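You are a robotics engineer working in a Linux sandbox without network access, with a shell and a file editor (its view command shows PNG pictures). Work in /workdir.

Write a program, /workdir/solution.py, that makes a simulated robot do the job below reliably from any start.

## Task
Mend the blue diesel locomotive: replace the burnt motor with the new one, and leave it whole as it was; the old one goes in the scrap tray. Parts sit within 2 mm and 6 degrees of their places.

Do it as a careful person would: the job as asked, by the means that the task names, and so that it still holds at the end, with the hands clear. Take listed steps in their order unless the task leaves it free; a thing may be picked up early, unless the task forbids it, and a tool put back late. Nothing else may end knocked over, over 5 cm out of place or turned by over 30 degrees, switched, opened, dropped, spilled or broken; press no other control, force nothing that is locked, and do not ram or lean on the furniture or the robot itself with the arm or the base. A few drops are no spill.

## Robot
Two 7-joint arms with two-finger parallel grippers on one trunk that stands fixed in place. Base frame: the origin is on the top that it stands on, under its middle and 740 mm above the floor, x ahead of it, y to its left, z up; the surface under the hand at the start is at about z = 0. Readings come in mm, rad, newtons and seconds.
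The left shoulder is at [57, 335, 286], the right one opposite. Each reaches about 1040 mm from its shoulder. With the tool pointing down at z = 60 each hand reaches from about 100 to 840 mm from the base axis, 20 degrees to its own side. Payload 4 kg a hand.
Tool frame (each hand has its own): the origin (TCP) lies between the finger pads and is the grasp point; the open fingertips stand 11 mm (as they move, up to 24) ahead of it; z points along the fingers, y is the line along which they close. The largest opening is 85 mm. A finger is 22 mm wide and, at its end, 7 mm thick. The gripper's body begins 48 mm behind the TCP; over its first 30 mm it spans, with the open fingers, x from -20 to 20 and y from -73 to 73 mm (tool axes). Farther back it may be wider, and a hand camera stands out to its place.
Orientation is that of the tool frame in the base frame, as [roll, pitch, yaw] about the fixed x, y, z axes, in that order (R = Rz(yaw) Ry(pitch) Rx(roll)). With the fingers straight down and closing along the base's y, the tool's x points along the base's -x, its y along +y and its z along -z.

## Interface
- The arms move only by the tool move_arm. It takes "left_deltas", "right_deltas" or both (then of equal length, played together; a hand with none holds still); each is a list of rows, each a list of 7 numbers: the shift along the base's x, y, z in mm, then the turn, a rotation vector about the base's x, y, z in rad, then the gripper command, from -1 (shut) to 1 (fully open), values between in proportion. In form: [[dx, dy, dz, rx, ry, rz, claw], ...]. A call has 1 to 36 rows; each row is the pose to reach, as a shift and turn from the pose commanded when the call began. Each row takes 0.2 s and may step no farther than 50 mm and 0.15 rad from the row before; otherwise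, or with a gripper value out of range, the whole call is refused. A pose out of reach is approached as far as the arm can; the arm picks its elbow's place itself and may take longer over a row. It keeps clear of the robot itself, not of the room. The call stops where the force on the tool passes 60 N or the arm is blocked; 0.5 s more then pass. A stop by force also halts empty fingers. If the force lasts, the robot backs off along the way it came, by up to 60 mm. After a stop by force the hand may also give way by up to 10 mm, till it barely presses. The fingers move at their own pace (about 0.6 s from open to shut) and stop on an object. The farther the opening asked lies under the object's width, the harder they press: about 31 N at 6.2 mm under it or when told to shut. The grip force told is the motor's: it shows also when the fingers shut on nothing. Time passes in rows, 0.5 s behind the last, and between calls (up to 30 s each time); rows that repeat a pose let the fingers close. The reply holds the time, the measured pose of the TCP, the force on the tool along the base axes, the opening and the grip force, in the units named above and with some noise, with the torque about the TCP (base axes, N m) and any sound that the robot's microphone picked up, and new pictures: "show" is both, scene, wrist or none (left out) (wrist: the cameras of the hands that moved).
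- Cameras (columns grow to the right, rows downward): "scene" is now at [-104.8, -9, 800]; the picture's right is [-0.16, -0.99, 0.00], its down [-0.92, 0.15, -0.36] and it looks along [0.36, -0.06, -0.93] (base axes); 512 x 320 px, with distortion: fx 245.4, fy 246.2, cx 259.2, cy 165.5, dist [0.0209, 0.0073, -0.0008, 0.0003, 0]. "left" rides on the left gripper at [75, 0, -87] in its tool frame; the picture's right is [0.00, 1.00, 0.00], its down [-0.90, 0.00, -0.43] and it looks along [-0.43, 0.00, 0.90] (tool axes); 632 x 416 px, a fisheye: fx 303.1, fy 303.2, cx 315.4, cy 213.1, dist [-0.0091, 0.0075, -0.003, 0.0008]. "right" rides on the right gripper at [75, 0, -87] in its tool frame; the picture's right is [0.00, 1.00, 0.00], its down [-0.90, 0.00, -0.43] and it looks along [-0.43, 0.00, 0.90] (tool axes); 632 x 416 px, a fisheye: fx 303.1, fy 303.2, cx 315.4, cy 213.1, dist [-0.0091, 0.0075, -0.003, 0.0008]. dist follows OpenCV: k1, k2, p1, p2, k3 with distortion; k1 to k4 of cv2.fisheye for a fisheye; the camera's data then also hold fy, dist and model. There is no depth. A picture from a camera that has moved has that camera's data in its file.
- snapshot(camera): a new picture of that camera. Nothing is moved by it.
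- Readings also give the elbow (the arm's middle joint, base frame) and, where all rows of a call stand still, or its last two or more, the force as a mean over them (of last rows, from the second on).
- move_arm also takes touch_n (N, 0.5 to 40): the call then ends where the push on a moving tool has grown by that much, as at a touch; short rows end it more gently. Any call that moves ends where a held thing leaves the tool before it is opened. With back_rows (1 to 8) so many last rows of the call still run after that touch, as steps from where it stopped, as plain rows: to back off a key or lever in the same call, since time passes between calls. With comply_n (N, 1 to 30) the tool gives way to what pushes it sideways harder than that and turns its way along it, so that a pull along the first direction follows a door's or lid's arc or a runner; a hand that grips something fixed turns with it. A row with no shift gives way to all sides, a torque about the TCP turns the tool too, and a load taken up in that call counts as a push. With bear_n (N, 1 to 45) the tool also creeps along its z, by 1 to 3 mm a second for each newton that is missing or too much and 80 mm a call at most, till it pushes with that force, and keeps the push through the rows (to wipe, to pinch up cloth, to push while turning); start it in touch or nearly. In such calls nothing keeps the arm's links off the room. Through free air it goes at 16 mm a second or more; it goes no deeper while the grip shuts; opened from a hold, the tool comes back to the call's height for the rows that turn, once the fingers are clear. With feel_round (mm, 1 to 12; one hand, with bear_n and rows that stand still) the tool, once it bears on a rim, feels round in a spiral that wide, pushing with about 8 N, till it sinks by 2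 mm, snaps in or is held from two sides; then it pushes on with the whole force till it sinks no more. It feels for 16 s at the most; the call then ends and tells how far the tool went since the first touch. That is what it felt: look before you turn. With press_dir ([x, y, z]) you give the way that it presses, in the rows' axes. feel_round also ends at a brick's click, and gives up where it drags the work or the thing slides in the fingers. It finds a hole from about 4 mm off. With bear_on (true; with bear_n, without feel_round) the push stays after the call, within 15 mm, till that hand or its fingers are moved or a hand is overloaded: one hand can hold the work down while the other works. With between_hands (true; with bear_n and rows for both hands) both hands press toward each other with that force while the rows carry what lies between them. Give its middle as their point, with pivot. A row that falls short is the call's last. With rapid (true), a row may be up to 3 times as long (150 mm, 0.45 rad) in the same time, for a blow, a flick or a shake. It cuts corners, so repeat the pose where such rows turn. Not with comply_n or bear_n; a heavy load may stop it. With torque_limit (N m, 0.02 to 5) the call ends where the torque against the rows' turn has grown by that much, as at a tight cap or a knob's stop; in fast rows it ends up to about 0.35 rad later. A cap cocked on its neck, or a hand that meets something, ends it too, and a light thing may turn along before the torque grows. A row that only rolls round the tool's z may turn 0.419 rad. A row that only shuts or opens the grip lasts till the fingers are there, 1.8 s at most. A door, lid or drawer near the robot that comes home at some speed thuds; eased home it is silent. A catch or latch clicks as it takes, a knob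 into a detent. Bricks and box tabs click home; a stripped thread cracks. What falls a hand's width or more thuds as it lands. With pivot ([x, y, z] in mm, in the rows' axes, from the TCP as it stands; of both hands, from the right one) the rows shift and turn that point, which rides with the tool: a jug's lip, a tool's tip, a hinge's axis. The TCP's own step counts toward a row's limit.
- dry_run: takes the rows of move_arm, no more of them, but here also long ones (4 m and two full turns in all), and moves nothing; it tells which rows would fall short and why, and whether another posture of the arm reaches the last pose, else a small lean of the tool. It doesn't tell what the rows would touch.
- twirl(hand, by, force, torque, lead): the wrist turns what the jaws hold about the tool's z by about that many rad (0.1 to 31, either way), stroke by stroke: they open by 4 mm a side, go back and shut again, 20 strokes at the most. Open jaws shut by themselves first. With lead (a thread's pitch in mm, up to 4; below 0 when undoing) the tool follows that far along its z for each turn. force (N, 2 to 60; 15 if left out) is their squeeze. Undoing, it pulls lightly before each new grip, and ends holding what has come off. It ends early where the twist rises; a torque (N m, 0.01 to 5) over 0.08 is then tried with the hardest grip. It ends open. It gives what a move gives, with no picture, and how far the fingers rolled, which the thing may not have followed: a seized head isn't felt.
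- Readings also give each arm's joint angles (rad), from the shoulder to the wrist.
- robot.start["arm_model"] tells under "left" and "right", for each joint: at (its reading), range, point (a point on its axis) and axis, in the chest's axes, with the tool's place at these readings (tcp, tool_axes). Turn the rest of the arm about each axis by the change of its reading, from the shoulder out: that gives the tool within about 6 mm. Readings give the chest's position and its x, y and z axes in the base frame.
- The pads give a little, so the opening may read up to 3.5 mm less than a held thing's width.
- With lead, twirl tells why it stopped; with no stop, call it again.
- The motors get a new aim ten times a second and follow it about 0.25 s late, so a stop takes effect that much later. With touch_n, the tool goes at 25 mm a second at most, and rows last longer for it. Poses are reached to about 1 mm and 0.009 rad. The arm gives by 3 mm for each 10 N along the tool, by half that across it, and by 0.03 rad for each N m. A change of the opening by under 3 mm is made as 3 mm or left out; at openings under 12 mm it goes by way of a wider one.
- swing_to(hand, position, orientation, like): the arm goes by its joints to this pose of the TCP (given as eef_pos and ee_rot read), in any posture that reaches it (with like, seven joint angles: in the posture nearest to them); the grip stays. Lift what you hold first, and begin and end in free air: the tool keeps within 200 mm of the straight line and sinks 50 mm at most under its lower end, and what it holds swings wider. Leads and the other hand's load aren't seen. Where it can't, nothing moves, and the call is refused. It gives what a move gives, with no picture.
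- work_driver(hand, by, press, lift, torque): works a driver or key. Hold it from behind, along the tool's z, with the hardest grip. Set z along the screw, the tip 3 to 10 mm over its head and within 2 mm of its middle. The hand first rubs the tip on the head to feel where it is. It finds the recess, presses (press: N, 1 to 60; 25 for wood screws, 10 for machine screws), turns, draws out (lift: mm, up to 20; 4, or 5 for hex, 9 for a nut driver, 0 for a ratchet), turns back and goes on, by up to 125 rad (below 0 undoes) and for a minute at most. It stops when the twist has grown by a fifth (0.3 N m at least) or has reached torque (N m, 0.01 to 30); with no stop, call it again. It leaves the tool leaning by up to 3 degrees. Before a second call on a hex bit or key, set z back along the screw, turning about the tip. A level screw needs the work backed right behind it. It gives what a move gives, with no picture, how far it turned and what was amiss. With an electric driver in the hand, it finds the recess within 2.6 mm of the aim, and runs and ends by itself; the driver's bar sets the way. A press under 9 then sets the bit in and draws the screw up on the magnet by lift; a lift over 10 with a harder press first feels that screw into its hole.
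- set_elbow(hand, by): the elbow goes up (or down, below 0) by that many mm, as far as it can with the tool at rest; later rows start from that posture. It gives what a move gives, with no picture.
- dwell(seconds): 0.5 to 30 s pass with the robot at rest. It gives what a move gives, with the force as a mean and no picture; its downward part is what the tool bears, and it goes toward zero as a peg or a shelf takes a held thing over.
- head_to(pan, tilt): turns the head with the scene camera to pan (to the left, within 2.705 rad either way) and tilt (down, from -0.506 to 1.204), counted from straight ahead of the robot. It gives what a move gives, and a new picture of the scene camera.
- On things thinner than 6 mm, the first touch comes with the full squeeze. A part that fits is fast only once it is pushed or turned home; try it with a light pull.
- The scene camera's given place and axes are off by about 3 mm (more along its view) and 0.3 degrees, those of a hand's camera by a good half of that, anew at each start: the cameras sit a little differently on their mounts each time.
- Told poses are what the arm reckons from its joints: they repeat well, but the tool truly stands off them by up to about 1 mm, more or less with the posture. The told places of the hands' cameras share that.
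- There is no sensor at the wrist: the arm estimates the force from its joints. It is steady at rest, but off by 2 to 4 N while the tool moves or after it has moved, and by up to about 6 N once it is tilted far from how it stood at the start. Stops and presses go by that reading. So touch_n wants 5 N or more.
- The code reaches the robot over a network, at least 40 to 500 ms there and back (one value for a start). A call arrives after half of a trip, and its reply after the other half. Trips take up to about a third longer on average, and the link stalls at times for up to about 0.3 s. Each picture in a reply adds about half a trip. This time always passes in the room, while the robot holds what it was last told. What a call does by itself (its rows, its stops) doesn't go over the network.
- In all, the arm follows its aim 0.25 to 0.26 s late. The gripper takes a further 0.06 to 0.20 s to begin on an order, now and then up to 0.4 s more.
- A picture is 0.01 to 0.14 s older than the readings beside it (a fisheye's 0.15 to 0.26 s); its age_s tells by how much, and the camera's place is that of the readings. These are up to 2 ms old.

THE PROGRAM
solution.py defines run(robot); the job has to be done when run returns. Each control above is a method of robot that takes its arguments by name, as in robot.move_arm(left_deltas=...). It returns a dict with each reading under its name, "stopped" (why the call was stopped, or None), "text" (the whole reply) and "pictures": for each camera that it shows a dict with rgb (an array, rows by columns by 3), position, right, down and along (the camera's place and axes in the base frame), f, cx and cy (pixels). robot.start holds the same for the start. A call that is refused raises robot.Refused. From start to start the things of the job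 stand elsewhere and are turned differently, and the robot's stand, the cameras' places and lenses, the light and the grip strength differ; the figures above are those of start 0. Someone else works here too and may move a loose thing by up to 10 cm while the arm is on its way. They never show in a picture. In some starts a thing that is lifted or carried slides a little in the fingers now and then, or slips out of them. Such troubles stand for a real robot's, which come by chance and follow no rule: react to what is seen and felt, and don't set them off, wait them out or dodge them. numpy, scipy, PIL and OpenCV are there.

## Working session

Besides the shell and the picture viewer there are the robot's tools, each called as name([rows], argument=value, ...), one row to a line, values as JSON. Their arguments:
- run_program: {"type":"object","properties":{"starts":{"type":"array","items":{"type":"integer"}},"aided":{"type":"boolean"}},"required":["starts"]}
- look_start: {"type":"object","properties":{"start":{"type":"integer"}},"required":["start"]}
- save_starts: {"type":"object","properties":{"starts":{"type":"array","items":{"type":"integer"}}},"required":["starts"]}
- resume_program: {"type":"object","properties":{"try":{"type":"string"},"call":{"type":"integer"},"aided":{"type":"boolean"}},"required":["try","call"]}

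Start 0 reads:
t: 0.0
left_eef_pos: [479.2, 256.6, 270.0]
left_ee_rot: [3.14, 0.0, -3.14]
left_force: [0.0, 0.0, 0.0]
left_wrist_torque: [0.0, 0.0, 0.0]
left_width: 85.2
left_grip_force: 0.1
left_joint angles: [-0.503, 0.51, -1.045, 1.58, 0.452, 1.316, 2.538]
left_elbow: [231.0, 433.8, 655.9]
right_eef_pos: [495.2, -225.4, 242.7]
right_ee_rot: [3.142, 0.002, 3.141]
right_force: [0.0, 0.0, 0.0]
right_wrist_torque: [0.0, 0.0, 0.0]
right_width: 85.2
right_grip_force: 0.1
right_joint angles: [-0.403, 0.597, -1.044, 1.566, 0.531, 1.286, 2.424]
right_elbow: [270.1, -428.8, 636.9]
chest position: [0.2, -0.0, 285.9]
chest axes: [[1.0, 0.0004, 0.0], [-0.0004, 1.0, 0.0], [0.0, 0.0, 1.0]]
head pan, tilt: [-0.161, 1.201]
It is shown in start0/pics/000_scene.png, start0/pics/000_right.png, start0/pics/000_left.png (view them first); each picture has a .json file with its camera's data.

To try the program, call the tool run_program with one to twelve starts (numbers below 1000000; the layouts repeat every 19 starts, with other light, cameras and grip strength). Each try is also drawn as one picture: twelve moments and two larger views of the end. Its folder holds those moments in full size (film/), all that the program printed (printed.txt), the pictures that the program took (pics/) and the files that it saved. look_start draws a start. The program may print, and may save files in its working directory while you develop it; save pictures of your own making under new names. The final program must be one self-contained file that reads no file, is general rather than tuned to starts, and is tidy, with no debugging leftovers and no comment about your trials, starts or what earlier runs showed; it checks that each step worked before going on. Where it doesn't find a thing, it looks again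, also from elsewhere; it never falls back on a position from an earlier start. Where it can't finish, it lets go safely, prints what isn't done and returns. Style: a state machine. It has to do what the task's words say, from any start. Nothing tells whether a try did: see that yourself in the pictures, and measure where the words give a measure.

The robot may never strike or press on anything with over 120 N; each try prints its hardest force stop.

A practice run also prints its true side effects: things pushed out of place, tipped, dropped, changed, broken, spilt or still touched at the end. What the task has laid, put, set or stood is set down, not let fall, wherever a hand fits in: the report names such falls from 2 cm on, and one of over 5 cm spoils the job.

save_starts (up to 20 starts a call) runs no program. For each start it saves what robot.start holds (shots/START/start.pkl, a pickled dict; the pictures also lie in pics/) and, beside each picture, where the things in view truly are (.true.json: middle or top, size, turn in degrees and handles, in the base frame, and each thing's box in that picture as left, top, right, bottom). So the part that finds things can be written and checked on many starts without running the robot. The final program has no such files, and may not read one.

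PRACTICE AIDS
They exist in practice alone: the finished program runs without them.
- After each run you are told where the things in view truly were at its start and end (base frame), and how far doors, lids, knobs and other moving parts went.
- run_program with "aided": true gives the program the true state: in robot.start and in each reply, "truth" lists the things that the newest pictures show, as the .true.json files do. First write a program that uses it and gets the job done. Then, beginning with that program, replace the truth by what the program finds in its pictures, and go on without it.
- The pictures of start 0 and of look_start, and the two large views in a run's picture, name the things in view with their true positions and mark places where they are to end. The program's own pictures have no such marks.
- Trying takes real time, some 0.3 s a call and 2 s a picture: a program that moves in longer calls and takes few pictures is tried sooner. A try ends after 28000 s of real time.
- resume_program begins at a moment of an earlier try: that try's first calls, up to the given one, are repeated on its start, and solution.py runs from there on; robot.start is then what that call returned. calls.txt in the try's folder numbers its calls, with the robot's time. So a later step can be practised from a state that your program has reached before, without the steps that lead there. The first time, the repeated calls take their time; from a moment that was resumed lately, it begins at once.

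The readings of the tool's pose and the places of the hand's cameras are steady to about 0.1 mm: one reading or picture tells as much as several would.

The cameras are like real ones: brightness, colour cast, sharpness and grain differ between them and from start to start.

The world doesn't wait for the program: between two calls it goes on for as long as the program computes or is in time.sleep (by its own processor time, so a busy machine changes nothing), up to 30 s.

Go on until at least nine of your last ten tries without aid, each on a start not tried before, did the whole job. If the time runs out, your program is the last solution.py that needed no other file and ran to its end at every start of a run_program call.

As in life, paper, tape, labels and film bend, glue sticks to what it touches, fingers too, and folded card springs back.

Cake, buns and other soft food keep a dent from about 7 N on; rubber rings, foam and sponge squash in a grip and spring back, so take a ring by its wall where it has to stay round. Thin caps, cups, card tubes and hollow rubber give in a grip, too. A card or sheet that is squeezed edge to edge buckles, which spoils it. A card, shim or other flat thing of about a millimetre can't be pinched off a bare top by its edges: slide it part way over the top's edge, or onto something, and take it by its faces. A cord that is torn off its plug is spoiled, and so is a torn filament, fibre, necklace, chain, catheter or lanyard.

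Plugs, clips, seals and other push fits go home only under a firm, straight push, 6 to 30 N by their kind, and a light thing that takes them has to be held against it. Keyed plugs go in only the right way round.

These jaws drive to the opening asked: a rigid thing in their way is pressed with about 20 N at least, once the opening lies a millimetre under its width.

```bash
cd /workdir; ls -laR . | head -50; nproc; free -g; python3 -V
```

```text
.:
total 16
drwxr-xr-x  4 agent agent 4096 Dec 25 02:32 .
drwxr-xr-x 22 root  root  4096 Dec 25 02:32 ..
drwxr-xr-x  2 agent agent 4096 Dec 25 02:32 pics
drwxr-xr-x  3 agent agent 4096 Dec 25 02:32 start0

./pics:
total 8
drwxr-xr-x 2 agent agent 4096 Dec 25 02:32 .
drwxr-xr-x 4 agent agent 4096 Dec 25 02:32 ..

./start0:
total 12
drwxr-xr-x 3 agent agent 4096 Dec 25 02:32 .
drwxr-xr-x 4 agent agent 4096 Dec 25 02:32 ..
drwxr-xr-x 2 agent agent 4096 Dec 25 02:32 pics

./start0/pics:
total 852
drwxr-xr-x 2 agent agent   4096 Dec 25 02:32 .
drwxr-xr-x 3 agent agent   4096 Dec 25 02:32 ..
-rw-r--r-- 1 agent agent    268 Jan  1  1970 000_left.json
-rw-r--r-- 1 agent agent 301111 Jan  1  1970 000_left.png
-rw-r--r-- 1 agent agent    271 Jan  1  1970 000_right.json
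-rw-r--r-- 1 agent agent 332942 Jan  1  1970 000_right.png
-rw-r--r-- 1 agent agent    273 Jan  1  1970 000_scene.json
-rw-r--r-- 1 agent agent 212795 Jan  1  1970 000_scene.png
2
               total        used        free      shared  buff/cache   available
Mem:               3           0           3           0           0           3
Swap:              0           0           0
Python 3.13.15
```

View /workdir/start0/pics/000_scene.png

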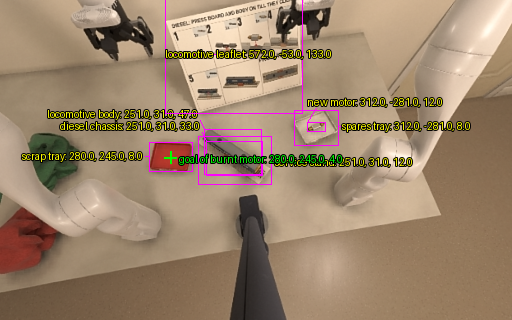

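View /workdir/start0/pics/000_right.png

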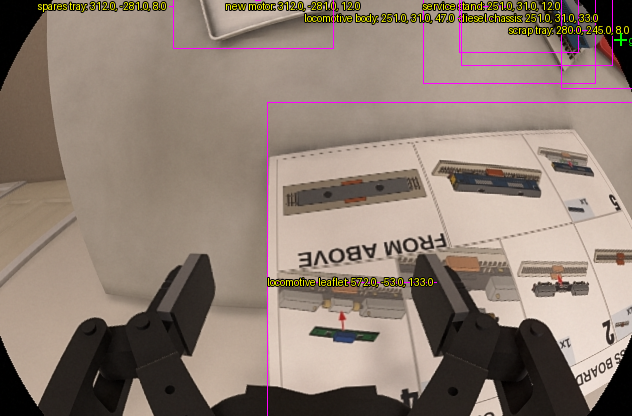

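View /workdir/start0/pics/000_left.png

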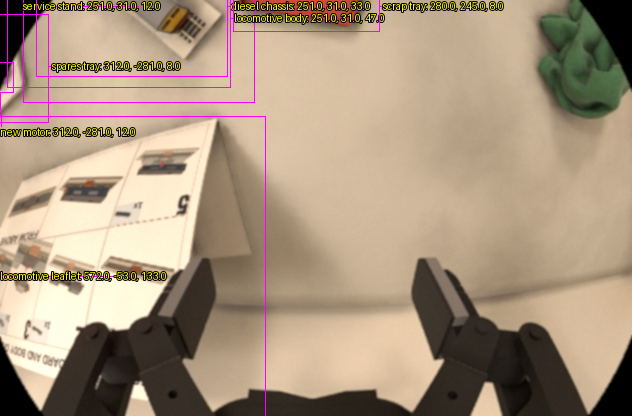

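save_starts(starts=[0,1,2,3,4,5,6,7,8,9,10,11,12,13,14,15,16,17,18])

```text
shots/0: start.pkl, pics/000_scene.true.json, pics/000_right.true.json, pics/000_left.true.json
shots/1: start.pkl, pics/000_scene.true.json, pics/000_right.true.json, pics/000_left.true.json
shots/2: start.pkl, pics/000_scene.true.json, pics/000_right.true.json, pics/000_left.true.json
shots/3: start.pkl, pics/000_scene.true.json, pics/000_right.true.json, pics/000_left.true.json
shots/4: start.pkl, pics/000_scene.true.json, pics/000_right.true.json, pics/000_left.true.json
shots/5: start.pkl, pics/000_scene.true.json, pics/000_right.true.json, pics/000_left.true.json
shots/6: start.pkl, pics/000_scene.true.json, pics/000_right.true.json, pics/000_left.true.json
shots/7: start.pkl, pics/000_scene.true.json, pics/000_right.true.json, pics/000_left.true.json
shots/8: start.pkl, pics/000_scene.true.json, pics/000_right.true.json, pics/000_left.true.json
shots/9: start.pkl, pics/000_scene.true.json, pics/000_right.true.json, pics/000_left.true.json
shots/10: start.pkl, pics/000_scene.true.json, pics/000_right.true.json, pics/000_left.true.json
shots/11: start.pkl, pics/000_scene.true.json, pics/000_right.true.json, pics/000_left.true.json
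shots/12: start.pkl, pics/000_scene.true.json, pics/000_right.true.json, pics/000_left.true.json
shots/13: start.pkl, pics/000_scene.true.json, pics/000_right.true.json, pics/000_left.true.json
shots/14: start.pkl, pics/000_scene.true.json, pics/000_right.true.json, pics/000_left.true.json
shots/15: start.pkl, pics/000_scene.true.json, pics/000_right.true.json, pics/000_left.true.json
shots/16: start.pkl, pics/000_scene.true.json, pics/000_right.true.json, pics/000_left.true.json
shots/17: start.pkl, pics/000_scene.true.json, pics/000_right.true.json, pics/000_left.true.json
shots/18: start.pkl, pics/000_scene.true.json, pics/000_right.true.json, pics/000_left.true.json
```

```bash
cd /workdir; cat start0/pics/*.json; ls -R shots | head -30; cat shots/0/pics/*scene*.true.json; python3 -c "import cv2, scipy, numpy; print(cv2.__version__, scipy.__version__, numpy.__version__)"; pip list 2>/dev/null
```

```text
{"position": [404.1, 255.4, 357.4], "right": [-0.0021, 1.0, -0.0005], "down": [0.903, 0.0021, 0.4297], "along": [0.4297, 0.0004, -0.9031], "f": 303.1, "cx": 315.4, "cy": 213.1, "fy": 303.2, "dist": [-0.0091, 0.0075, -0.003, 0.0008], "model": "fisheye", "age_s": 0.193}{"position": [420.6, -225.2, 331.0], "right": [-0.0001, 1.0, -0.0009], "down": [0.9024, 0.0005, 0.4311], "along": [0.4311, -0.0007, -0.9024], "f": 303.1, "cx": 315.4, "cy": 213.1, "fy": 303.2, "dist": [-0.0091, 0.0075, -0.003, 0.0008], "model": "fisheye", "age_s": 0.194}{"position": [-104.8, -9.0, 800.0], "right": [-0.1595, -0.9872, 0.0], "down": [-0.9201, 0.1487, -0.3624], "along": [0.3577, -0.0578, -0.932], "f": 245.4, "cx": 259.2, "cy": 165.5, "fy": 246.2, "dist": [0.0209, 0.0073, -0.0008, 0.0003, 0], "model": "radial", "age_s": 0.026}shots:
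0
1
10
11
12
13
14
15
16
17
18
2
3
4
5
6
7
8
9

shots/0:
pics
start.pkl

shots/0/pics:
000_left.json
000_left.png
000_left.true.json
000_right.json
{"time_s": 0.0, "things": [{"name": "service stand", "centre": [251.0, 31.0, 12.0], "size": [270.0, 70.0, 25.0], "yaw": -134.0, "tilt": 0, "foot_top_z": [0.0, 25.0], "box": [198, 136, 271, 184]}, {"name": "new motor", "centre": [312.0, -281.0, 12.0], "size": [71.0, 20.0, 16.0], "yaw": -76.0, "tilt": 0, "foot_top_z": [4.0, 20.0], "box": [307, 122, 325, 131]}, {"name": "diesel chassis", "centre": [251.0, 31.0, 33.0], "size": [216.0, 35.0, 39.0], "yaw": -134.0, "tilt": 0, "foot_top_z": [13.0, 52.0], "box": [206, 141, 262, 175]}, {"name": "locomotive body", "centre": [251.0, 31.0, 47.0], "size": [214.0, 35.0, 36.0], "yaw": -134.0, "tilt": 0, "foot_top_z": [29.0, 65.0], "box": [204, 129, 261, 174]}, {"name": "diesel scrap", "top": [280.0, 245.0, 4.0], "size": [124.0, 94.0], "yaw": -103.0}, {"name": "locomotive leaflet", "centre": [572.0, -53.0, 133.0], "size": [420.0, 193.0, 265.0], "yaw": -82.0, "tilt": 0, "foot_top_z": [0.0, 265.0], "box": [165, -1, 302, 113]}, {"name": "spares tray", "centre": [312.0, -281.0, 8.0], "size": [130.0, 100.0, 16.0], "yaw": -76.0, "tilt": 0, "foot_top_z": [0.0, 16.0], "box": [294, 110, 338, 145]}, {"name": "scrap tray", "centre": [280.0, 245.0, 8.0], "size": [130.0, 100.0, 16.0], "yaw": -103.0, "tilt": 0, "foot_top_z": [0.0, 16.0], "box": [149, 142, 192, 171]}]}4.12.0 1.16.1 2.3.5
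```

```bash
cd /workdir; cat > summ.py <<'E'
import json,pickle
for s in range(19):
    d=pickle.load(open(f'shots/{s}/start.pkl','rb'))
    T={}
    for c in ['scene','left','right']:
        for t in json.load(open(f'shots/{s}/pics/000_{c}.true.json'))['things']: T[t['name']]=t
    print(s, d['left_eef_pos'], d['right_eef_pos'], d['head pan, tilt'] if 'head pan, tilt' in d else '', d['pictures']['scene']['position'])
    for k,t in T.items():
        print('    ',k,t.get('centre',t.get('top')),t['size'],t['yaw'])
print(d.keys()); print(d['text']); print(d['arm_model']); print({k:v for k,v in d['pictures']['scene'].items() if k!='rgb'})
E
python3 summ.py
```

```text
0 [479.2, 256.6, 270.0] [495.2, -225.4, 242.7] [-0.161, 1.201] [-104.8   -9.   800. ]
     service stand [251.0, 31.0, 12.0] [270.0, 70.0, 25.0] -134.0
     new motor [312.0, -281.0, 12.0] [71.0, 20.0, 16.0] -76.0
     diesel chassis [251.0, 31.0, 33.0] [216.0, 35.0, 39.0] -134.0
     locomotive body [251.0, 31.0, 47.0] [214.0, 35.0, 36.0] -134.0
     diesel scrap [280.0, 245.0, 4.0] [124.0, 94.0] -103.0
     locomotive leaflet [572.0, -53.0, 133.0] [420.0, 193.0, 265.0] -82.0
     spares tray [312.0, -281.0, 8.0] [130.0, 100.0, 16.0] -76.0
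     scrap tray [280.0, 245.0, 8.0] [130.0, 100.0, 16.0] -103.0
1 [429.5, 163.9, 332.5] [415.3, -196.7, 338.1] [0.075, 1.159] [-101.3    4.4  802.3]
     service stand [210.0, 1.0, 12.0] [270.0, 70.0, 25.0] -35.0
     new motor [322.0, -270.0, 12.0] [71.0, 20.0, 16.0] -84.0
     diesel chassis [210.0, 1.0, 33.0] [216.0, 35.0, 39.0] -35.0
     locomotive body [210.0, 1.0, 47.0] [214.0, 35.0, 36.0] -35.0
     diesel scrap [325.0, 299.0, 4.0] [124.0, 94.0] -87.0
     locomotive leaflet [548.0, 27.0, 133.0] [420.0, 193.0, 265.0] -91.0
     spares tray [322.0, -270.0, 8.0] [130.0, 100.0, 16.0] -84.0
     scrap tray [325.0, 299.0, 8.0] [130.0, 100.0, 16.0] -87.0
2 [444.2, 118.6, 313.4] [446.3, -310.1, 252.4] [0.164, 1.161] [-102.     9.6  802.3]
     service stand [358.0, -46.0, 12.0] [270.0, 70.0, 25.0] -98.0
     new motor [316.0, -337.0, 12.0] [71.0, 20.0, 16.0] -78.0
     diesel chassis [358.0, -46.0, 33.0] [216.0, 35.0, 39.0] -98.0
     locomotive body [358.0, -46.0, 47.0] [214.0, 35.0, 36.0] -98.0
     diesel scrap [367.0, 191.0, 4.0] [124.0, 94.0] -103.0
     locomotive leaflet [542.0, -120.0, 133.0] [420.0, 193.0, 265.0] -86.0
     spares tray [316.0, -337.0, 8.0] [130.0, 100.0, 16.0] -78.0
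     scrap tray [367.0, 191.0, 8.0] [130.0, 100.0, 16.0] -103.0
3 [450.3, 93.3, 291.6] [489.3, -402.2, 340.6] [0.173, 1.201] [-104.9    9.6  800. ]
     service stand [266.0, -56.0, 12.0] [270.0, 70.0, 25.0] -104.0
     new motor [268.0, -347.0, 12.0] [71.0, 20.0, 16.0] -74.0
     diesel chassis [266.0, -56.0, 33.0] [216.0, 35.0, 39.0] -104.0
     locomotive body [266.0, -56.0, 47.0] [214.0, 35.0, 36.0] -104.0
     diesel scrap [265.0, 217.0, 4.0] [124.0, 94.0] -62.0
     locomotive leaflet [519.0, -33.0, 133.0] [420.0, 193.0, 265.0] -104.0
     scrap tray [265.0, 217.0, 8.0] [130.0, 100.0, 16.0] -62.0
     spares tray [268.0, -347.0, 8.0] [130.0, 100.0, 16.0] -74.0
4 [436.1, 145.7, 251.8] [433.4, -155.3, 270.7] [0.115, 1.096] [-97.    7.2 806.2]
     service stand [269.0, 7.0, 12.0] [270.0, 70.0, 25.0] -99.0
     new motor [311.0, -250.0, 12.0] [71.0, 20.0, 16.0] -93.0
     diesel chassis [269.0, 7.0, 33.0] [216.0, 35.0, 39.0] -99.0
     locomotive body [269.0, 7.0, 47.0] [214.0, 35.0, 36.0] -99.0
     diesel scrap [280.0, 240.0, 4.0] [124.0, 94.0] -95.0
     locomotive leaflet [507.0, 14.0, 133.0] [420.0, 193.0, 265.0] -97.0
     scrap tray [280.0, 240.0, 8.0] [130.0, 100.0, 16.0] -95.0
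     spares tray [311.0, -250.0, 8.0] [130.0, 100.0, 16.0] -93.0
5 [431.8, 158.3, 257.9] [435.5, -148.1, 267.6] [-0.173, 1.201] [-104.9   -9.7  800. ]
     service stand [273.0, 7.0, 12.0] [270.0, 70.0, 25.0] -85.0
     new motor [221.0, -264.0, 12.0] [71.0, 20.0, 16.0] -108.0
     diesel chassis [273.0, 7.0, 33.0] [216.0, 35.0, 39.0] -85.0
     locomotive body [273.0, 7.0, 47.0] [214.0, 35.0, 36.0] -85.0
     diesel scrap [207.0, 238.0, 4.0] [124.0, 94.0] -77.0
     locomotive leaflet [452.0, 14.0, 133.0] [420.0, 193.0, 265.0] -96.0
     scrap tray [207.0, 238.0, 8.0] [130.0, 100.0, 16.0] -77.0
     spares tray [221.0, -264.0, 8.0] [130.0, 100.0, 16.0] -108.0
6 [416.5, 194.5, 286.9] [490.3, -234.5, 274.8] [0.342, 1.038] [-96.7  22.6 809.9]
     service stand [248.0, 21.0, 12.0] [270.0, 70.0, 25.0] -128.0
     new motor [318.0, -287.0, 12.0] [71.0, 20.0, 16.0] -76.0
     diesel chassis [248.0, 21.0, 33.0] [216.0, 35.0, 39.0] -128.0
     locomotive body [248.0, 21.0, 47.0] [214.0, 35.0, 36.0] -128.0
     diesel scrap [313.0, 261.0, 4.0] [124.0, 94.0] -94.0
     locomotive leaflet [567.0, 47.0, 133.0] [420.0, 193.0, 265.0] -76.0
     scrap tray [313.0, 261.0, 8.0] [130.0, 100.0, 16.0] -94.0
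     spares tray [318.0, -287.0, 8.0] [130.0, 100.0, 16.0] -76.0
7 [437.6, 141.1, 321.4] [480.2, -255.1, 261.8] [-0.061, 1.091] [-96.4  -3.9 806.5]
     service stand [321.0, -9.0, 12.0] [270.0, 70.0, 25.0] -94.0
     new motor [270.0, -250.0, 12.0] [71.0, 20.0, 16.0] -90.0
     diesel chassis [321.0, -9.0, 33.0] [216.0, 35.0, 39.0] -94.0
     locomotive body [321.0, -9.0, 47.0] [214.0, 35.0, 36.0] -94.0
     diesel scrap [310.0, 233.0, 4.0] [124.0, 94.0] -94.0
     locomotive leaflet [520.0, 14.0, 133.0] [420.0, 193.0, 265.0] -100.0
     spares tray [270.0, -250.0, 8.0] [130.0, 100.0, 16.0] -90.0
     scrap tray [310.0, 233.0, 8.0] [130.0, 100.0, 16.0] -94.0
8 [542.5, 31.4, 324.4] [555.7, -363.1, 254.5] [0.065, 0.976] [-88.9   4.6 814.3]
     service stand [239.0, -62.0, 12.0] [270.0, 70.0, 25.0] -80.0
     new motor [219.0, -317.0, 12.0] [71.0, 20.0, 16.0] -84.0
     diesel chassis [239.0, -62.0, 33.0] [216.0, 35.0, 39.0] -80.0
     locomotive body [239.0, -62.0, 47.0] [214.0, 35.0, 36.0] -80.0
     diesel scrap [230.0, 202.0, 4.0] [124.0, 94.0] -110.0
     locomotive leaflet [465.0, -39.0, 133.0] [420.0, 193.0, 265.0] -102.0
     spares tray [219.0, -317.0, 8.0] [130.0, 100.0, 16.0] -84.0
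9 [471.1, 270.2, 275.9] [497.9, -217.1, 272.2] [-0.333, 1.201] [-107.2  -18.3  800. ]
     service stand [289.0, 19.0, 12.0] [270.0, 70.0, 25.0] -142.0
     new motor [317.0, -255.0, 12.0] [71.0, 20.0, 16.0] -91.0
     diesel chassis [289.0, 19.0, 33.0] [216.0, 35.0, 39.0] -142.0
     locomotive body [289.0, 19.0, 47.0] [214.0, 35.0, 36.0] -142.0
     diesel scrap [317.0, 278.0, 4.0] [124.0, 94.0] -80.0
     locomotive leaflet [569.0, 14.0, 133.0] [420.0, 193.0, 265.0] -93.0
     scrap tray [317.0, 278.0, 8.0] [130.0, 100.0, 16.0] -80.0
     spares tray [317.0, -255.0, 8.0] [130.0, 100.0, 16.0] -91.0
10 [445.8, 310.5, 256.1] [371.6, -58.8, 344.6] [-0.18, 1.201] [-105.   -10.   799.9]
     service stand [216.0, 53.0, 12.0] [270.0, 70.0, 25.0] -109.0
     new motor [220.0, -200.0, 12.0] [71.0, 20.0, 16.0] -90.0
     diesel chassis [216.0, 53.0, 33.0] [216.0, 35.0, 39.0] -109.0
     locomotive body [216.0, 53.0, 47.0] [214.0, 35.0, 36.0] -109.0
     diesel scrap [271.0, 299.0, 4.0] [124.0, 94.0] -95.0
     locomotive leaflet [456.0, 23.0, 133.0] [420.0, 193.0, 265.0] -92.0
     scrap tray [271.0, 299.0, 8.0] [130.0, 100.0, 16.0] -95.0
     spares tray [220.0, -200.0, 8.0] [130.0, 100.0, 16.0] -90.0
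11 [432.2, 157.6, 323.9] [432.1, -159.0, 286.3] [0.34, 1.201] [-107.3   18.6  800. ]
     service stand [290.0, 0.0, 12.0] [270.0, 70.0, 25.0] -72.0
     new motor [266.0, -246.0, 12.0] [71.0, 20.0, 16.0] -97.0
     diesel chassis [290.0, 0.0, 33.0] [216.0, 35.0, 39.0] -72.0
     locomotive body [290.0, 0.0, 47.0] [214.0, 35.0, 36.0] -72.0
     diesel scrap [215.0, 241.0, 4.0] [124.0, 94.0] -97.0
     locomotive leaflet [509.0, 8.0, 133.0] [420.0, 193.0, 265.0] -81.0
     spares tray [266.0, -246.0, 8.0] [130.0, 100.0, 16.0] -97.0
     scrap tray [215.0, 241.0, 8.0] [130.0, 100.0, 16.0] -97.0
12 [434.2, 507.4, 251.7] [375.7, -15.4, 336.2] [0.552, 1.201] [-112.4   29.3  800. ]
     service stand [143.0, 64.0, 12.0] [270.0, 70.0, 25.0] -109.0
     new motor [211.0, -198.0, 12.0] [71.0, 20.0, 16.0] -91.0
     diesel chassis [143.0, 64.0, 33.0] [216.0, 35.0, 39.0] -109.0
     locomotive body [143.0, 64.0, 47.0] [214.0, 35.0, 36.0] -109.0
     diesel scrap [213.0, 317.0, 4.0] [124.0, 94.0] -93.0
     locomotive leaflet [411.0, 83.0, 133.0] [420.0, 193.0, 265.0] -86.0Traceback (most recent call last):
  File "/workdir/summ.py", line 9, in <module>
    print('    ',k,t.get('centre',t.get('top')),t['size'],t['yaw'])
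                                                ~^^^^^^^^
KeyError: 'size'
```

```bash
cd /workdir; python3 -c "
import cv2,numpy as np
ims=[cv2.imread(f'shots/{s}/pics/000_scene.png') for s in range(19)]+[np.zeros((320,512,3),np.uint8)]
print([i.shape for i in ims])
ims=[cv2.resize(i,(512,320)) for i in ims]
cv2.imwrite('/tmp/m1.png',np.vstack([np.hstack(ims[r*4:r*4+4]) for r in range(5)]))
"
```

```text
[(320, 512, 3), (320, 512, 3), (320, 512, 3), (320, 512, 3), (320, 512, 3), (320, 512, 3), (320, 512, 3), (320, 512, 3), (320, 512, 3), (320, 512, 3), (320, 512, 3), (320, 512, 3), (320, 512, 3), (320, 512, 3), (320, 512, 3), (320, 512, 3), (320, 512, 3), (320, 512, 3), (320, 512, 3), (320, 512, 3)]
```

View /tmp/m1.png

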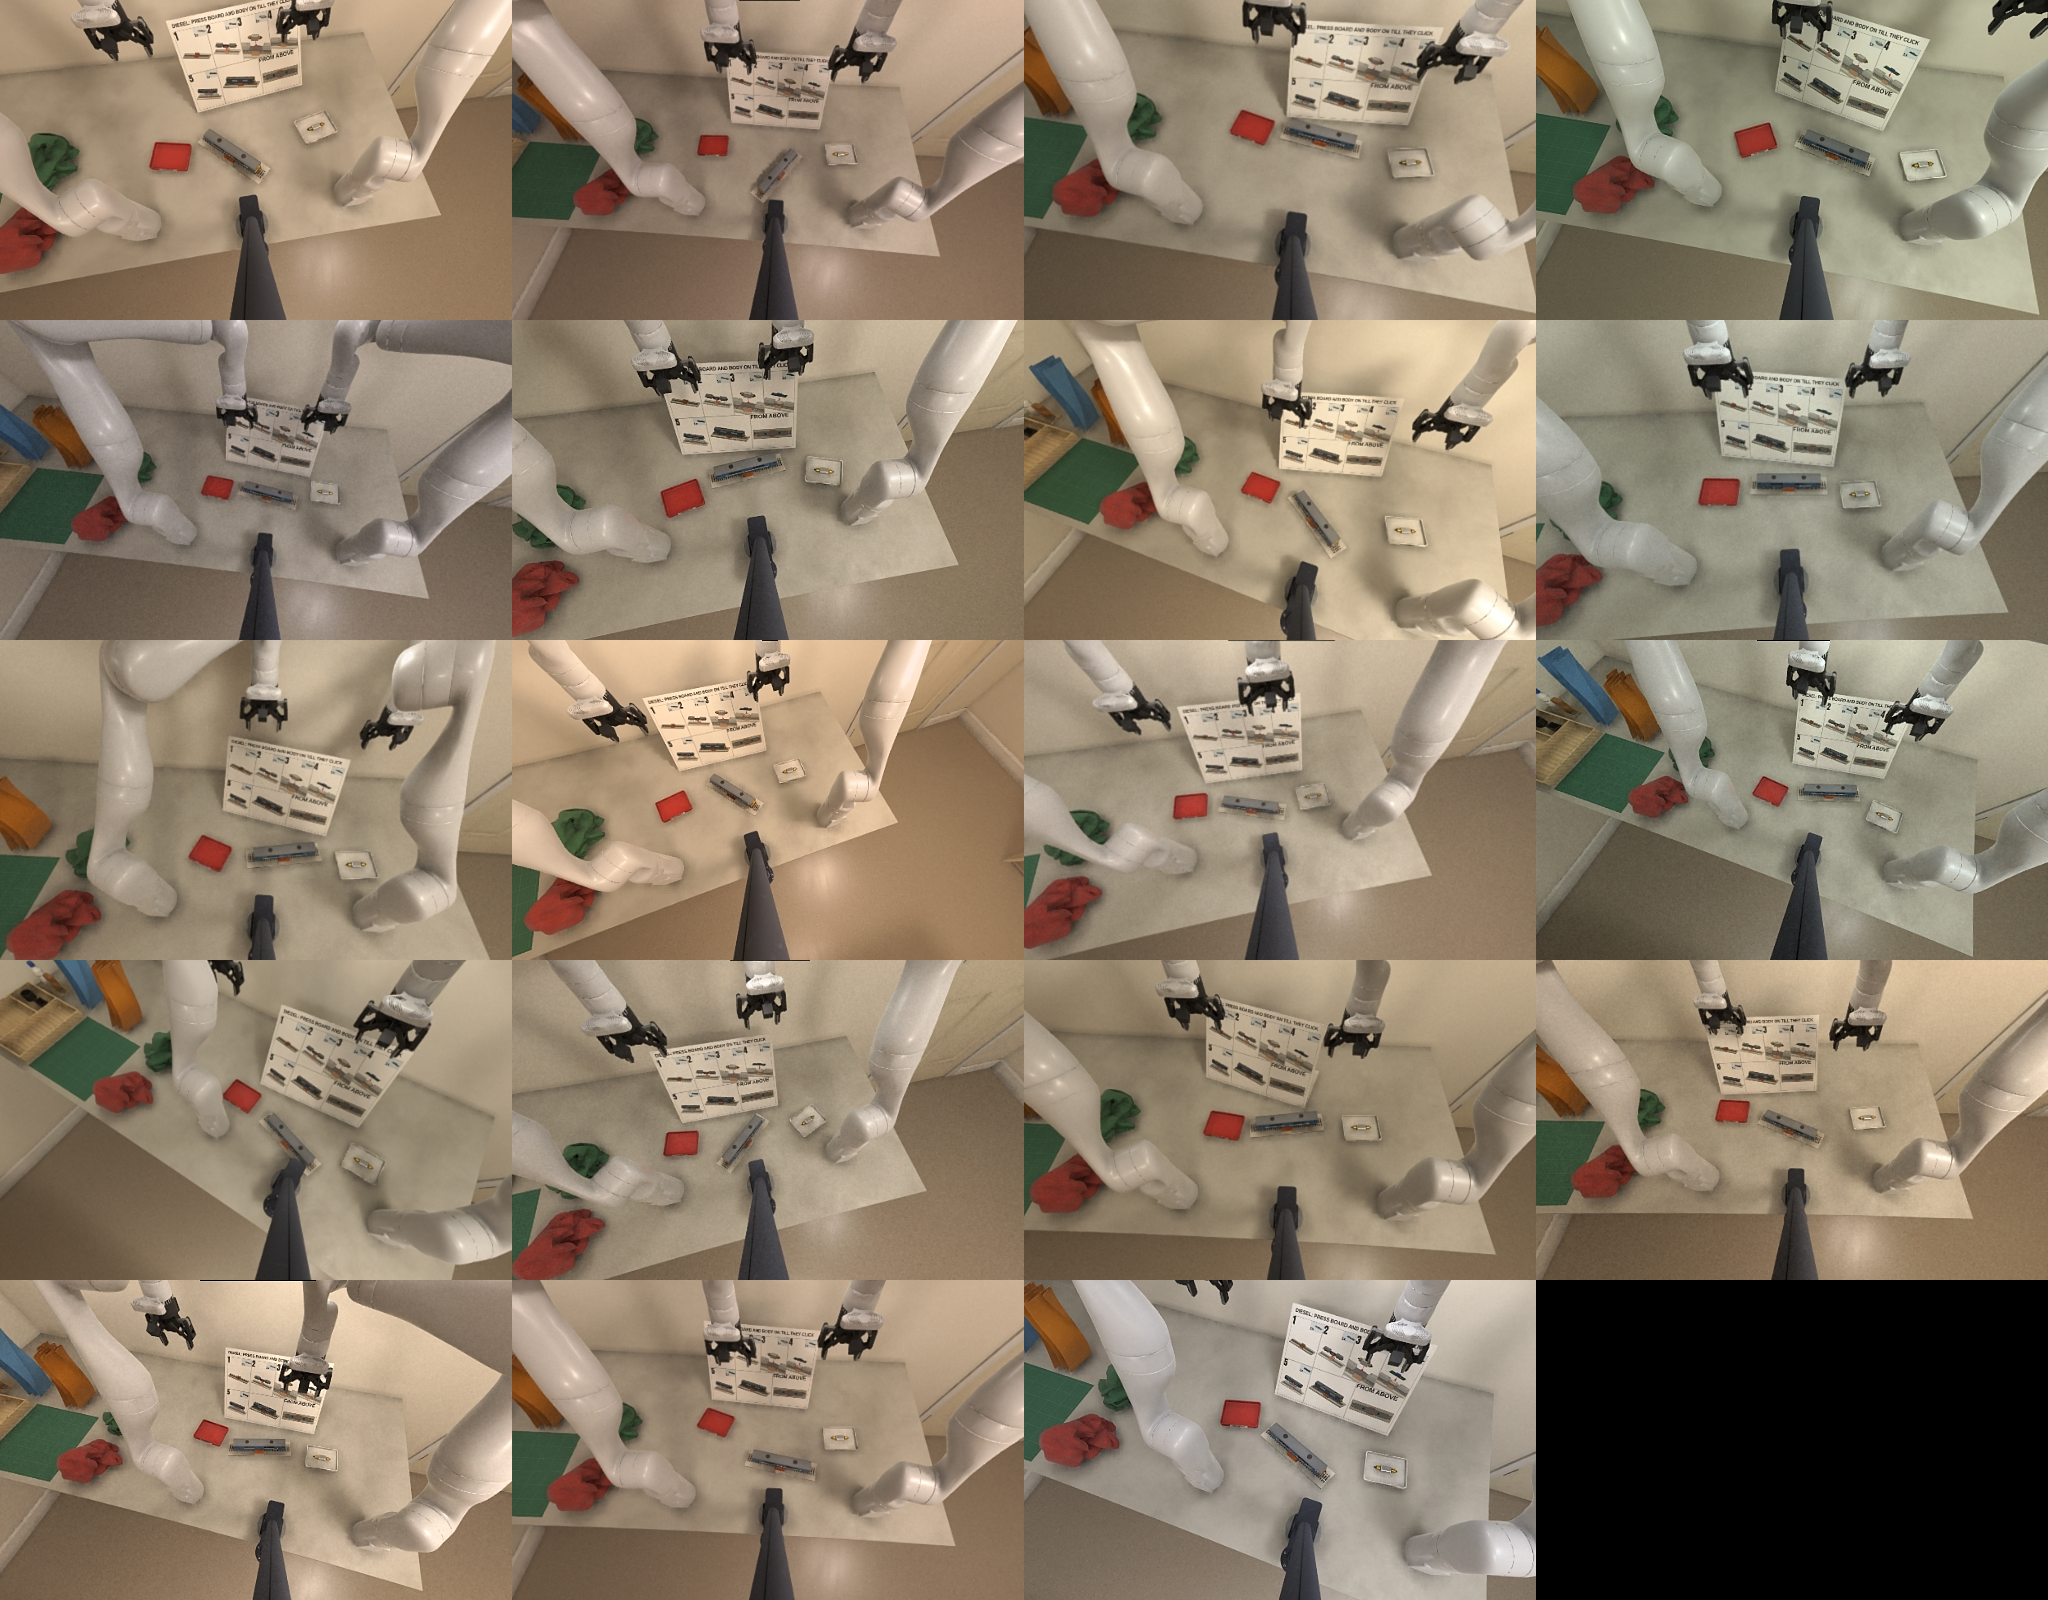

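```bash
cd /workdir; cat > summ.py <<'E'
import json,pickle
for s in range(19):
    d=pickle.load(open(f'shots/{s}/start.pkl','rb'))
    T={}
    for c in ['scene','left','right']:
        for t in json.load(open(f'shots/{s}/pics/000_{c}.true.json'))['things']:
            if 'size' in t: T[t['name']]=t
            else: print('  ?',t)
    f=lambda n: (T[n]['centre'][:2],T[n]['yaw']) if n in T else None
    print(s,'loco',f('service stand'),'new',f('new motor'),'scrap',f('scrap tray'),'leaf',f('locomotive leaflet'), 'f',d['pictures']['scene']['f'],d['pictures']['left']['f'],d['pictures']['right']['f'],d['pictures']['right']['rgb'].shape)
print(d.keys()); print(d['text']); print(d['arm_model']); print({k:v for k,v in d['pictures']['scene'].items() if k!='rgb'})
E
python3 summ.py; python3 -c "
import cv2,numpy as np
a=cv2.imread('shots/3/pics/000_scene.png')[0:200,220:440]
b=cv2.imread('shots/0/pics/000_right.png')[100:,250:][::-1,::-1]
cv2.imwrite('/tmp/a.png',cv2.resize(a,None,fx=5,fy=5,interpolation=cv2.INTER_CUBIC))
cv2.imwrite('/tmp/b.png',cv2.resize(b,None,fx=3,fy=3,interpolation=cv2.INTER_CUBIC))
"
```

```text
0 loco ([251.0, 31.0], -134.0) new ([312.0, -281.0], -76.0) scrap ([280.0, 245.0], -103.0) leaf ([572.0, -53.0], -82.0) f 245.4 303.1 303.1 (416, 632, 3)
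1 loco ([210.0, 1.0], -35.0) new ([322.0, -270.0], -84.0) scrap ([325.0, 299.0], -87.0) leaf ([548.0, 27.0], -91.0) f 199.8 303.1 303.1 (416, 632, 3)
2 loco ([358.0, -46.0], -98.0) new ([316.0, -337.0], -78.0) scrap ([367.0, 191.0], -103.0) leaf ([542.0, -120.0], -86.0) f 268.5 303.1 303.1 (416, 632, 3)
3 loco ([266.0, -56.0], -104.0) new ([268.0, -347.0], -74.0) scrap ([265.0, 217.0], -62.0) leaf ([519.0, -33.0], -104.0) f 253.9 303.1 303.1 (416, 632, 3)
4 loco ([269.0, 7.0], -99.0) new ([311.0, -250.0], -93.0) scrap ([280.0, 240.0], -95.0) leaf ([507.0, 14.0], -97.0) f 193.1 303.1 303.1 (416, 632, 3)
5 loco ([273.0, 7.0], -85.0) new ([221.0, -264.0], -108.0) scrap ([207.0, 238.0], -77.0) leaf ([452.0, 14.0], -96.0) f 243.6 303.1 303.1 (416, 632, 3)
6 loco ([248.0, 21.0], -128.0) new ([318.0, -287.0], -76.0) scrap ([313.0, 261.0], -94.0) leaf ([567.0, 47.0], -76.0) f 234.4 303.1 303.1 (416, 632, 3)
7 loco ([321.0, -9.0], -94.0) new ([270.0, -250.0], -90.0) scrap ([310.0, 233.0], -94.0) leaf ([520.0, 14.0], -100.0) f 254.4 303.1 303.1 (416, 632, 3)
8 loco ([239.0, -62.0], -80.0) new ([219.0, -317.0], -84.0) scrap None leaf ([465.0, -39.0], -102.0) f 235.1 303.1 303.1 (416, 632, 3)
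9 loco ([289.0, 19.0], -142.0) new ([317.0, -255.0], -91.0) scrap ([317.0, 278.0], -80.0) leaf ([569.0, 14.0], -93.0) f 195.8 303.1 303.1 (416, 632, 3)
10 loco ([216.0, 53.0], -109.0) new ([220.0, -200.0], -90.0) scrap ([271.0, 299.0], -95.0) leaf ([456.0, 23.0], -92.0) f 206.2 303.1 303.1 (416, 632, 3)
11 loco ([290.0, 0.0], -72.0) new ([266.0, -246.0], -97.0) scrap ([215.0, 241.0], -97.0) leaf ([509.0, 8.0], -81.0) f 200.5 303.1 303.1 (416, 632, 3)
  ? {'name': 'green t-shirt', 'centre': [215.0, 694.0, 34.0], 'corners': [[115.0, 690.0, 2.0], [190.0, 603.0, 19.0], [306.0, 669.0, 52.0], [190.0, 808.0, 6.0]], 'top_z': 114.0, 'own_corners': [[193.0, 664.0, 1.0], [203.0, 722.0, 1.0], [183.0, 789.0, 1.0], [259.0, 644.0, 1.0]], 'lies_open': 0.18, 'neck': [220.0, 729.0, 60.0], 'box': [144, 70, 172, 113]}
  ? {'name': 'green t-shirt', 'centre': [215.0, 694.0, 34.0], 'corners': [[115.0, 690.0, 2.0], [190.0, 603.0, 19.0], [306.0, 669.0, 52.0], [190.0, 808.0, 6.0]], 'top_z': 114.0, 'own_corners': [[193.0, 664.0, 1.0], [203.0, 722.0, 1.0], [183.0, 789.0, 1.0], [259.0, 644.0, 1.0]], 'lies_open': 0.18, 'neck': [220.0, 729.0, 60.0], 'box': [377, -126, 591, 77]}
  ? {'name': 'green t-shirt', 'centre': [215.0, 694.0, 34.0], 'corners': [[115.0, 690.0, 2.0], [190.0, 603.0, 19.0], [306.0, 669.0, 52.0], [190.0, 808.0, 6.0]], 'top_z': 114.0, 'own_corners': [[193.0, 664.0, 1.0], [203.0, 722.0, 1.0], [183.0, 789.0, 1.0], [259.0, 644.0, 1.0]], 'lies_open': 0.18, 'neck': [220.0, 729.0, 60.0], 'box': [606, 49, 653, 141]}
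12 loco ([143.0, 64.0], -109.0) new ([211.0, -198.0], -91.0) scrap ([213.0, 317.0], -93.0) leaf ([411.0, 83.0], -86.0) f 220.1 303.1 303.1 (416, 632, 3)
13 loco ([186.0, 31.0], -48.0) new ([215.0, -253.0], -67.0) scrap ([237.0, 280.0], -100.0) leaf ([420.0, 60.0], -91.0) f 203.0 303.1 303.1 (416, 632, 3)
14 loco ([320.0, 12.0], -81.0) new ([322.0, -257.0], -87.0) scrap ([308.0, 237.0], -98.0) leaf ([552.0, 117.0], -108.0) f 247.3 303.1 303.1 (416, 632, 3)
15 loco ([262.0, 25.0], -114.0) new ([314.0, -290.0], -84.0) scrap ([338.0, 271.0], -93.0) leaf ([532.0, 130.0], -86.0) f 213.7 303.1 303.1 (416, 632, 3)
  ? {'name': 'green t-shirt', 'centre': [315.0, 744.0, 34.0], 'corners': [[215.0, 740.0, 2.0], [290.0, 653.0, 19.0], [406.0, 719.0, 52.0], [290.0, 858.0, 6.0]], 'top_z': 114.0, 'own_corners': [[293.0, 714.0, 1.0], [303.0, 772.0, 1.0], [283.0, 839.0, 1.0], [359.0, 694.0, 1.0]], 'lies_open': 0.18, 'neck': [320.0, 779.0, 60.0], 'box': [102, 132, 122, 156]}
  ? {'name': 'green t-shirt', 'centre': [315.0, 744.0, 34.0], 'corners': [[215.0, 740.0, 2.0], [290.0, 653.0, 19.0], [406.0, 719.0, 52.0], [290.0, 858.0, 6.0]], 'top_z': 114.0, 'own_corners': [[293.0, 714.0, 1.0], [303.0, 772.0, 1.0], [283.0, 839.0, 1.0], [359.0, 694.0, 1.0]], 'lies_open': 0.18, 'neck': [320.0, 779.0, 60.0], 'box': [439, -37, 584, 125]}
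  ? {'name': 'green t-shirt', 'centre': [315.0, 744.0, 34.0], 'corners': [[215.0, 740.0, 2.0], [290.0, 653.0, 19.0], [406.0, 719.0, 52.0], [290.0, 858.0, 6.0]], 'top_z': 114.0, 'own_corners': [[293.0, 714.0, 1.0], [303.0, 772.0, 1.0], [283.0, 839.0, 1.0], [359.0, 694.0, 1.0]], 'lies_open': 0.18, 'neck': [320.0, 779.0, 60.0], 'box': [621, 103, 658, 190]}
16 loco ([302.0, 118.0], -76.0) new ([319.0, -148.0], -87.0) scrap ([327.0, 347.0], -97.0) leaf ([523.0, 109.0], -89.0) f 207.4 303.1 303.1 (416, 632, 3)
17 loco ([190.0, -21.0], -100.0) new ([313.0, -254.0], -87.0) scrap ([363.0, 254.0], -109.0) leaf ([560.0, 74.0], -94.0) f 220.3 303.1 303.1 (416, 632, 3)
18 loco ([226.0, 94.0], -114.0) new ([267.0, -188.0], -83.0) scrap ([303.0, 325.0], -75.0) leaf ([502.0, 28.0], -94.0) f 262.8 303.1 303.1 (416, 632, 3)
dict_keys(['stopped', 'text', 't', 'left_eef_pos', 'left_ee_rot', 'left_force', 'left_wrist_torque', 'left_width', 'left_grip_force', 'left_joint angles', 'left_elbow', 'right_eef_pos', 'right_ee_rot', 'right_force', 'right_wrist_torque', 'right_width', 'right_grip_force', 'right_joint angles', 'right_elbow', 'chest position', 'chest axes', 'head pan, tilt', 'pictures', 'arm_model'])
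t: 0.0
left_eef_pos: [456.1, 434.8, 318.3]
left_ee_rot: [3.141, 0.0, 3.141]
left_force: [0.0, 0.0, 0.0]
left_wrist_torque: [0.0, 0.0, 0.0]
left_width: 85.1
left_grip_force: 0.1
left_joint angles: [0.131, 0.257, 0.517, 1.552, -0.129, 1.368, -2.744]
left_elbow: [169.9, 322.0, 692.1]
right_eef_pos: [454.4, -71.9, 249.6]
right_ee_rot: [-3.142, 0.0, 3.136]
right_force: [0.0, 0.0, 0.0]
right_wrist_torque: [0.0, 0.0, 0.0]
right_width: 85.1
right_grip_force: 0.1
right_joint angles: [0.305, 0.469, -0.419, 1.48, 0.195, 1.232, 2.388]
right_elbow: [241.1, -279.0, 662.2]
chest position: [-0.2, 0.1, 285.9]
chest axes: [[1.0, 0.0, 0.0], [0.0, 1.0, 0.0], [0.0, 0.0, 1.0]]
head pan, tilt: [0.346, 1.141]
{'left': {'at': [0.13073, 0.25691, 0.51662, 1.5509, -0.12881, 1.36799, -2.74313], 'range': [[-3.05433, 3.05433], [-2.19911, 2.19911], [-3.05433, 3.05433], [0.03491, 2.53073], [-3.05433, 3.05433], [-2.04204, 2.04204], [-3.05433, 3.05433]], 'point': [[60.0, 330.0, -128.3], [60.7, 335.3, 0.0], [114.5, 334.7, 203.5], [169.8, 321.8, 406.2], [360.3, 395.0, 363.3], [456.0, 435.1, 342.0], [456.1, 434.8, 174.5]], 'axis': [[0.0, 0.0, -1.0], [0.1303, 0.9915, 0.0], [0.2519, -0.0331, 0.9672], [-0.3604, 0.9243, 0.1255], [0.9029, 0.3795, -0.2017], [-0.3875, 0.9219, -0.0002], [-0.0001, -0.0003, -1.0]], 'slides': [False, False, False, False, False, False, False], 'tcp': [456.1, 434.8, 32.5], 'tool_axes': [[-1.0, 0.0005, 0.0001], [0.0005, 1.0, -0.0003], [-0.0001, -0.0003, -1.0]]}, 'right': {'at': [0.30543, 0.46967, -0.41818, 1.48074, 0.19565, 1.23238, 2.38831], 'range': [[-3.05433, 3.05433], [-2.19911, 2.19911], [-3.05433, 3.05433], [0.03491, 2.53073], [-3.05433, 3.05433], [-2.04204, 2.04204], [-3.05433, 3.05433]], 'point': [[60.0, -330.0, -128.3], [61.6, -335.1, 0.0], [154.4, -312.6, 187.6], [241.2, -279.1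, 376.4], [381.3, -140.4, 308.4], [454.4, -72.3, 273.3], [454.3, -72.1, 105.8]], 'axis': [[0.0, 0.0, 1.0], [-0.3006, 0.9537, 0.0], [-0.4317, -0.1361, -0.8917], [-0.6201, 0.7627, 0.1838], [-0.6912, -0.6419, 0.3318], [-0.6804, 0.7328, 0.0004], [0.0001, -0.0004, 1.0]], 'slides': [False, False, False, False, False, False, False], 'tcp': [454.3, -72.0, -36.3], 'tool_axes': [[-1.0, 0.005, 0.0001], [0.005, 1.0, 0.0004], [-0.0001, 0.0004, -1.0]]}}
{'position': array([-103.4,   20.4,  803.3]), 'right': array([ 0.3386, -0.9409,  0.    ]), 'down': array([-0.8556, -0.3079, -0.4161]), 'along': array([ 0.3915,  0.1409, -0.9093]), 'f': 262.8, 'cx': 259.2, 'cy': 165.5, 'fy': 263.5, 'dist': array([ 0.0209,  0.0073, -0.0008,  0.0003,  0.    ]), 'model': 'radial', 'age_s': 0.021}
```

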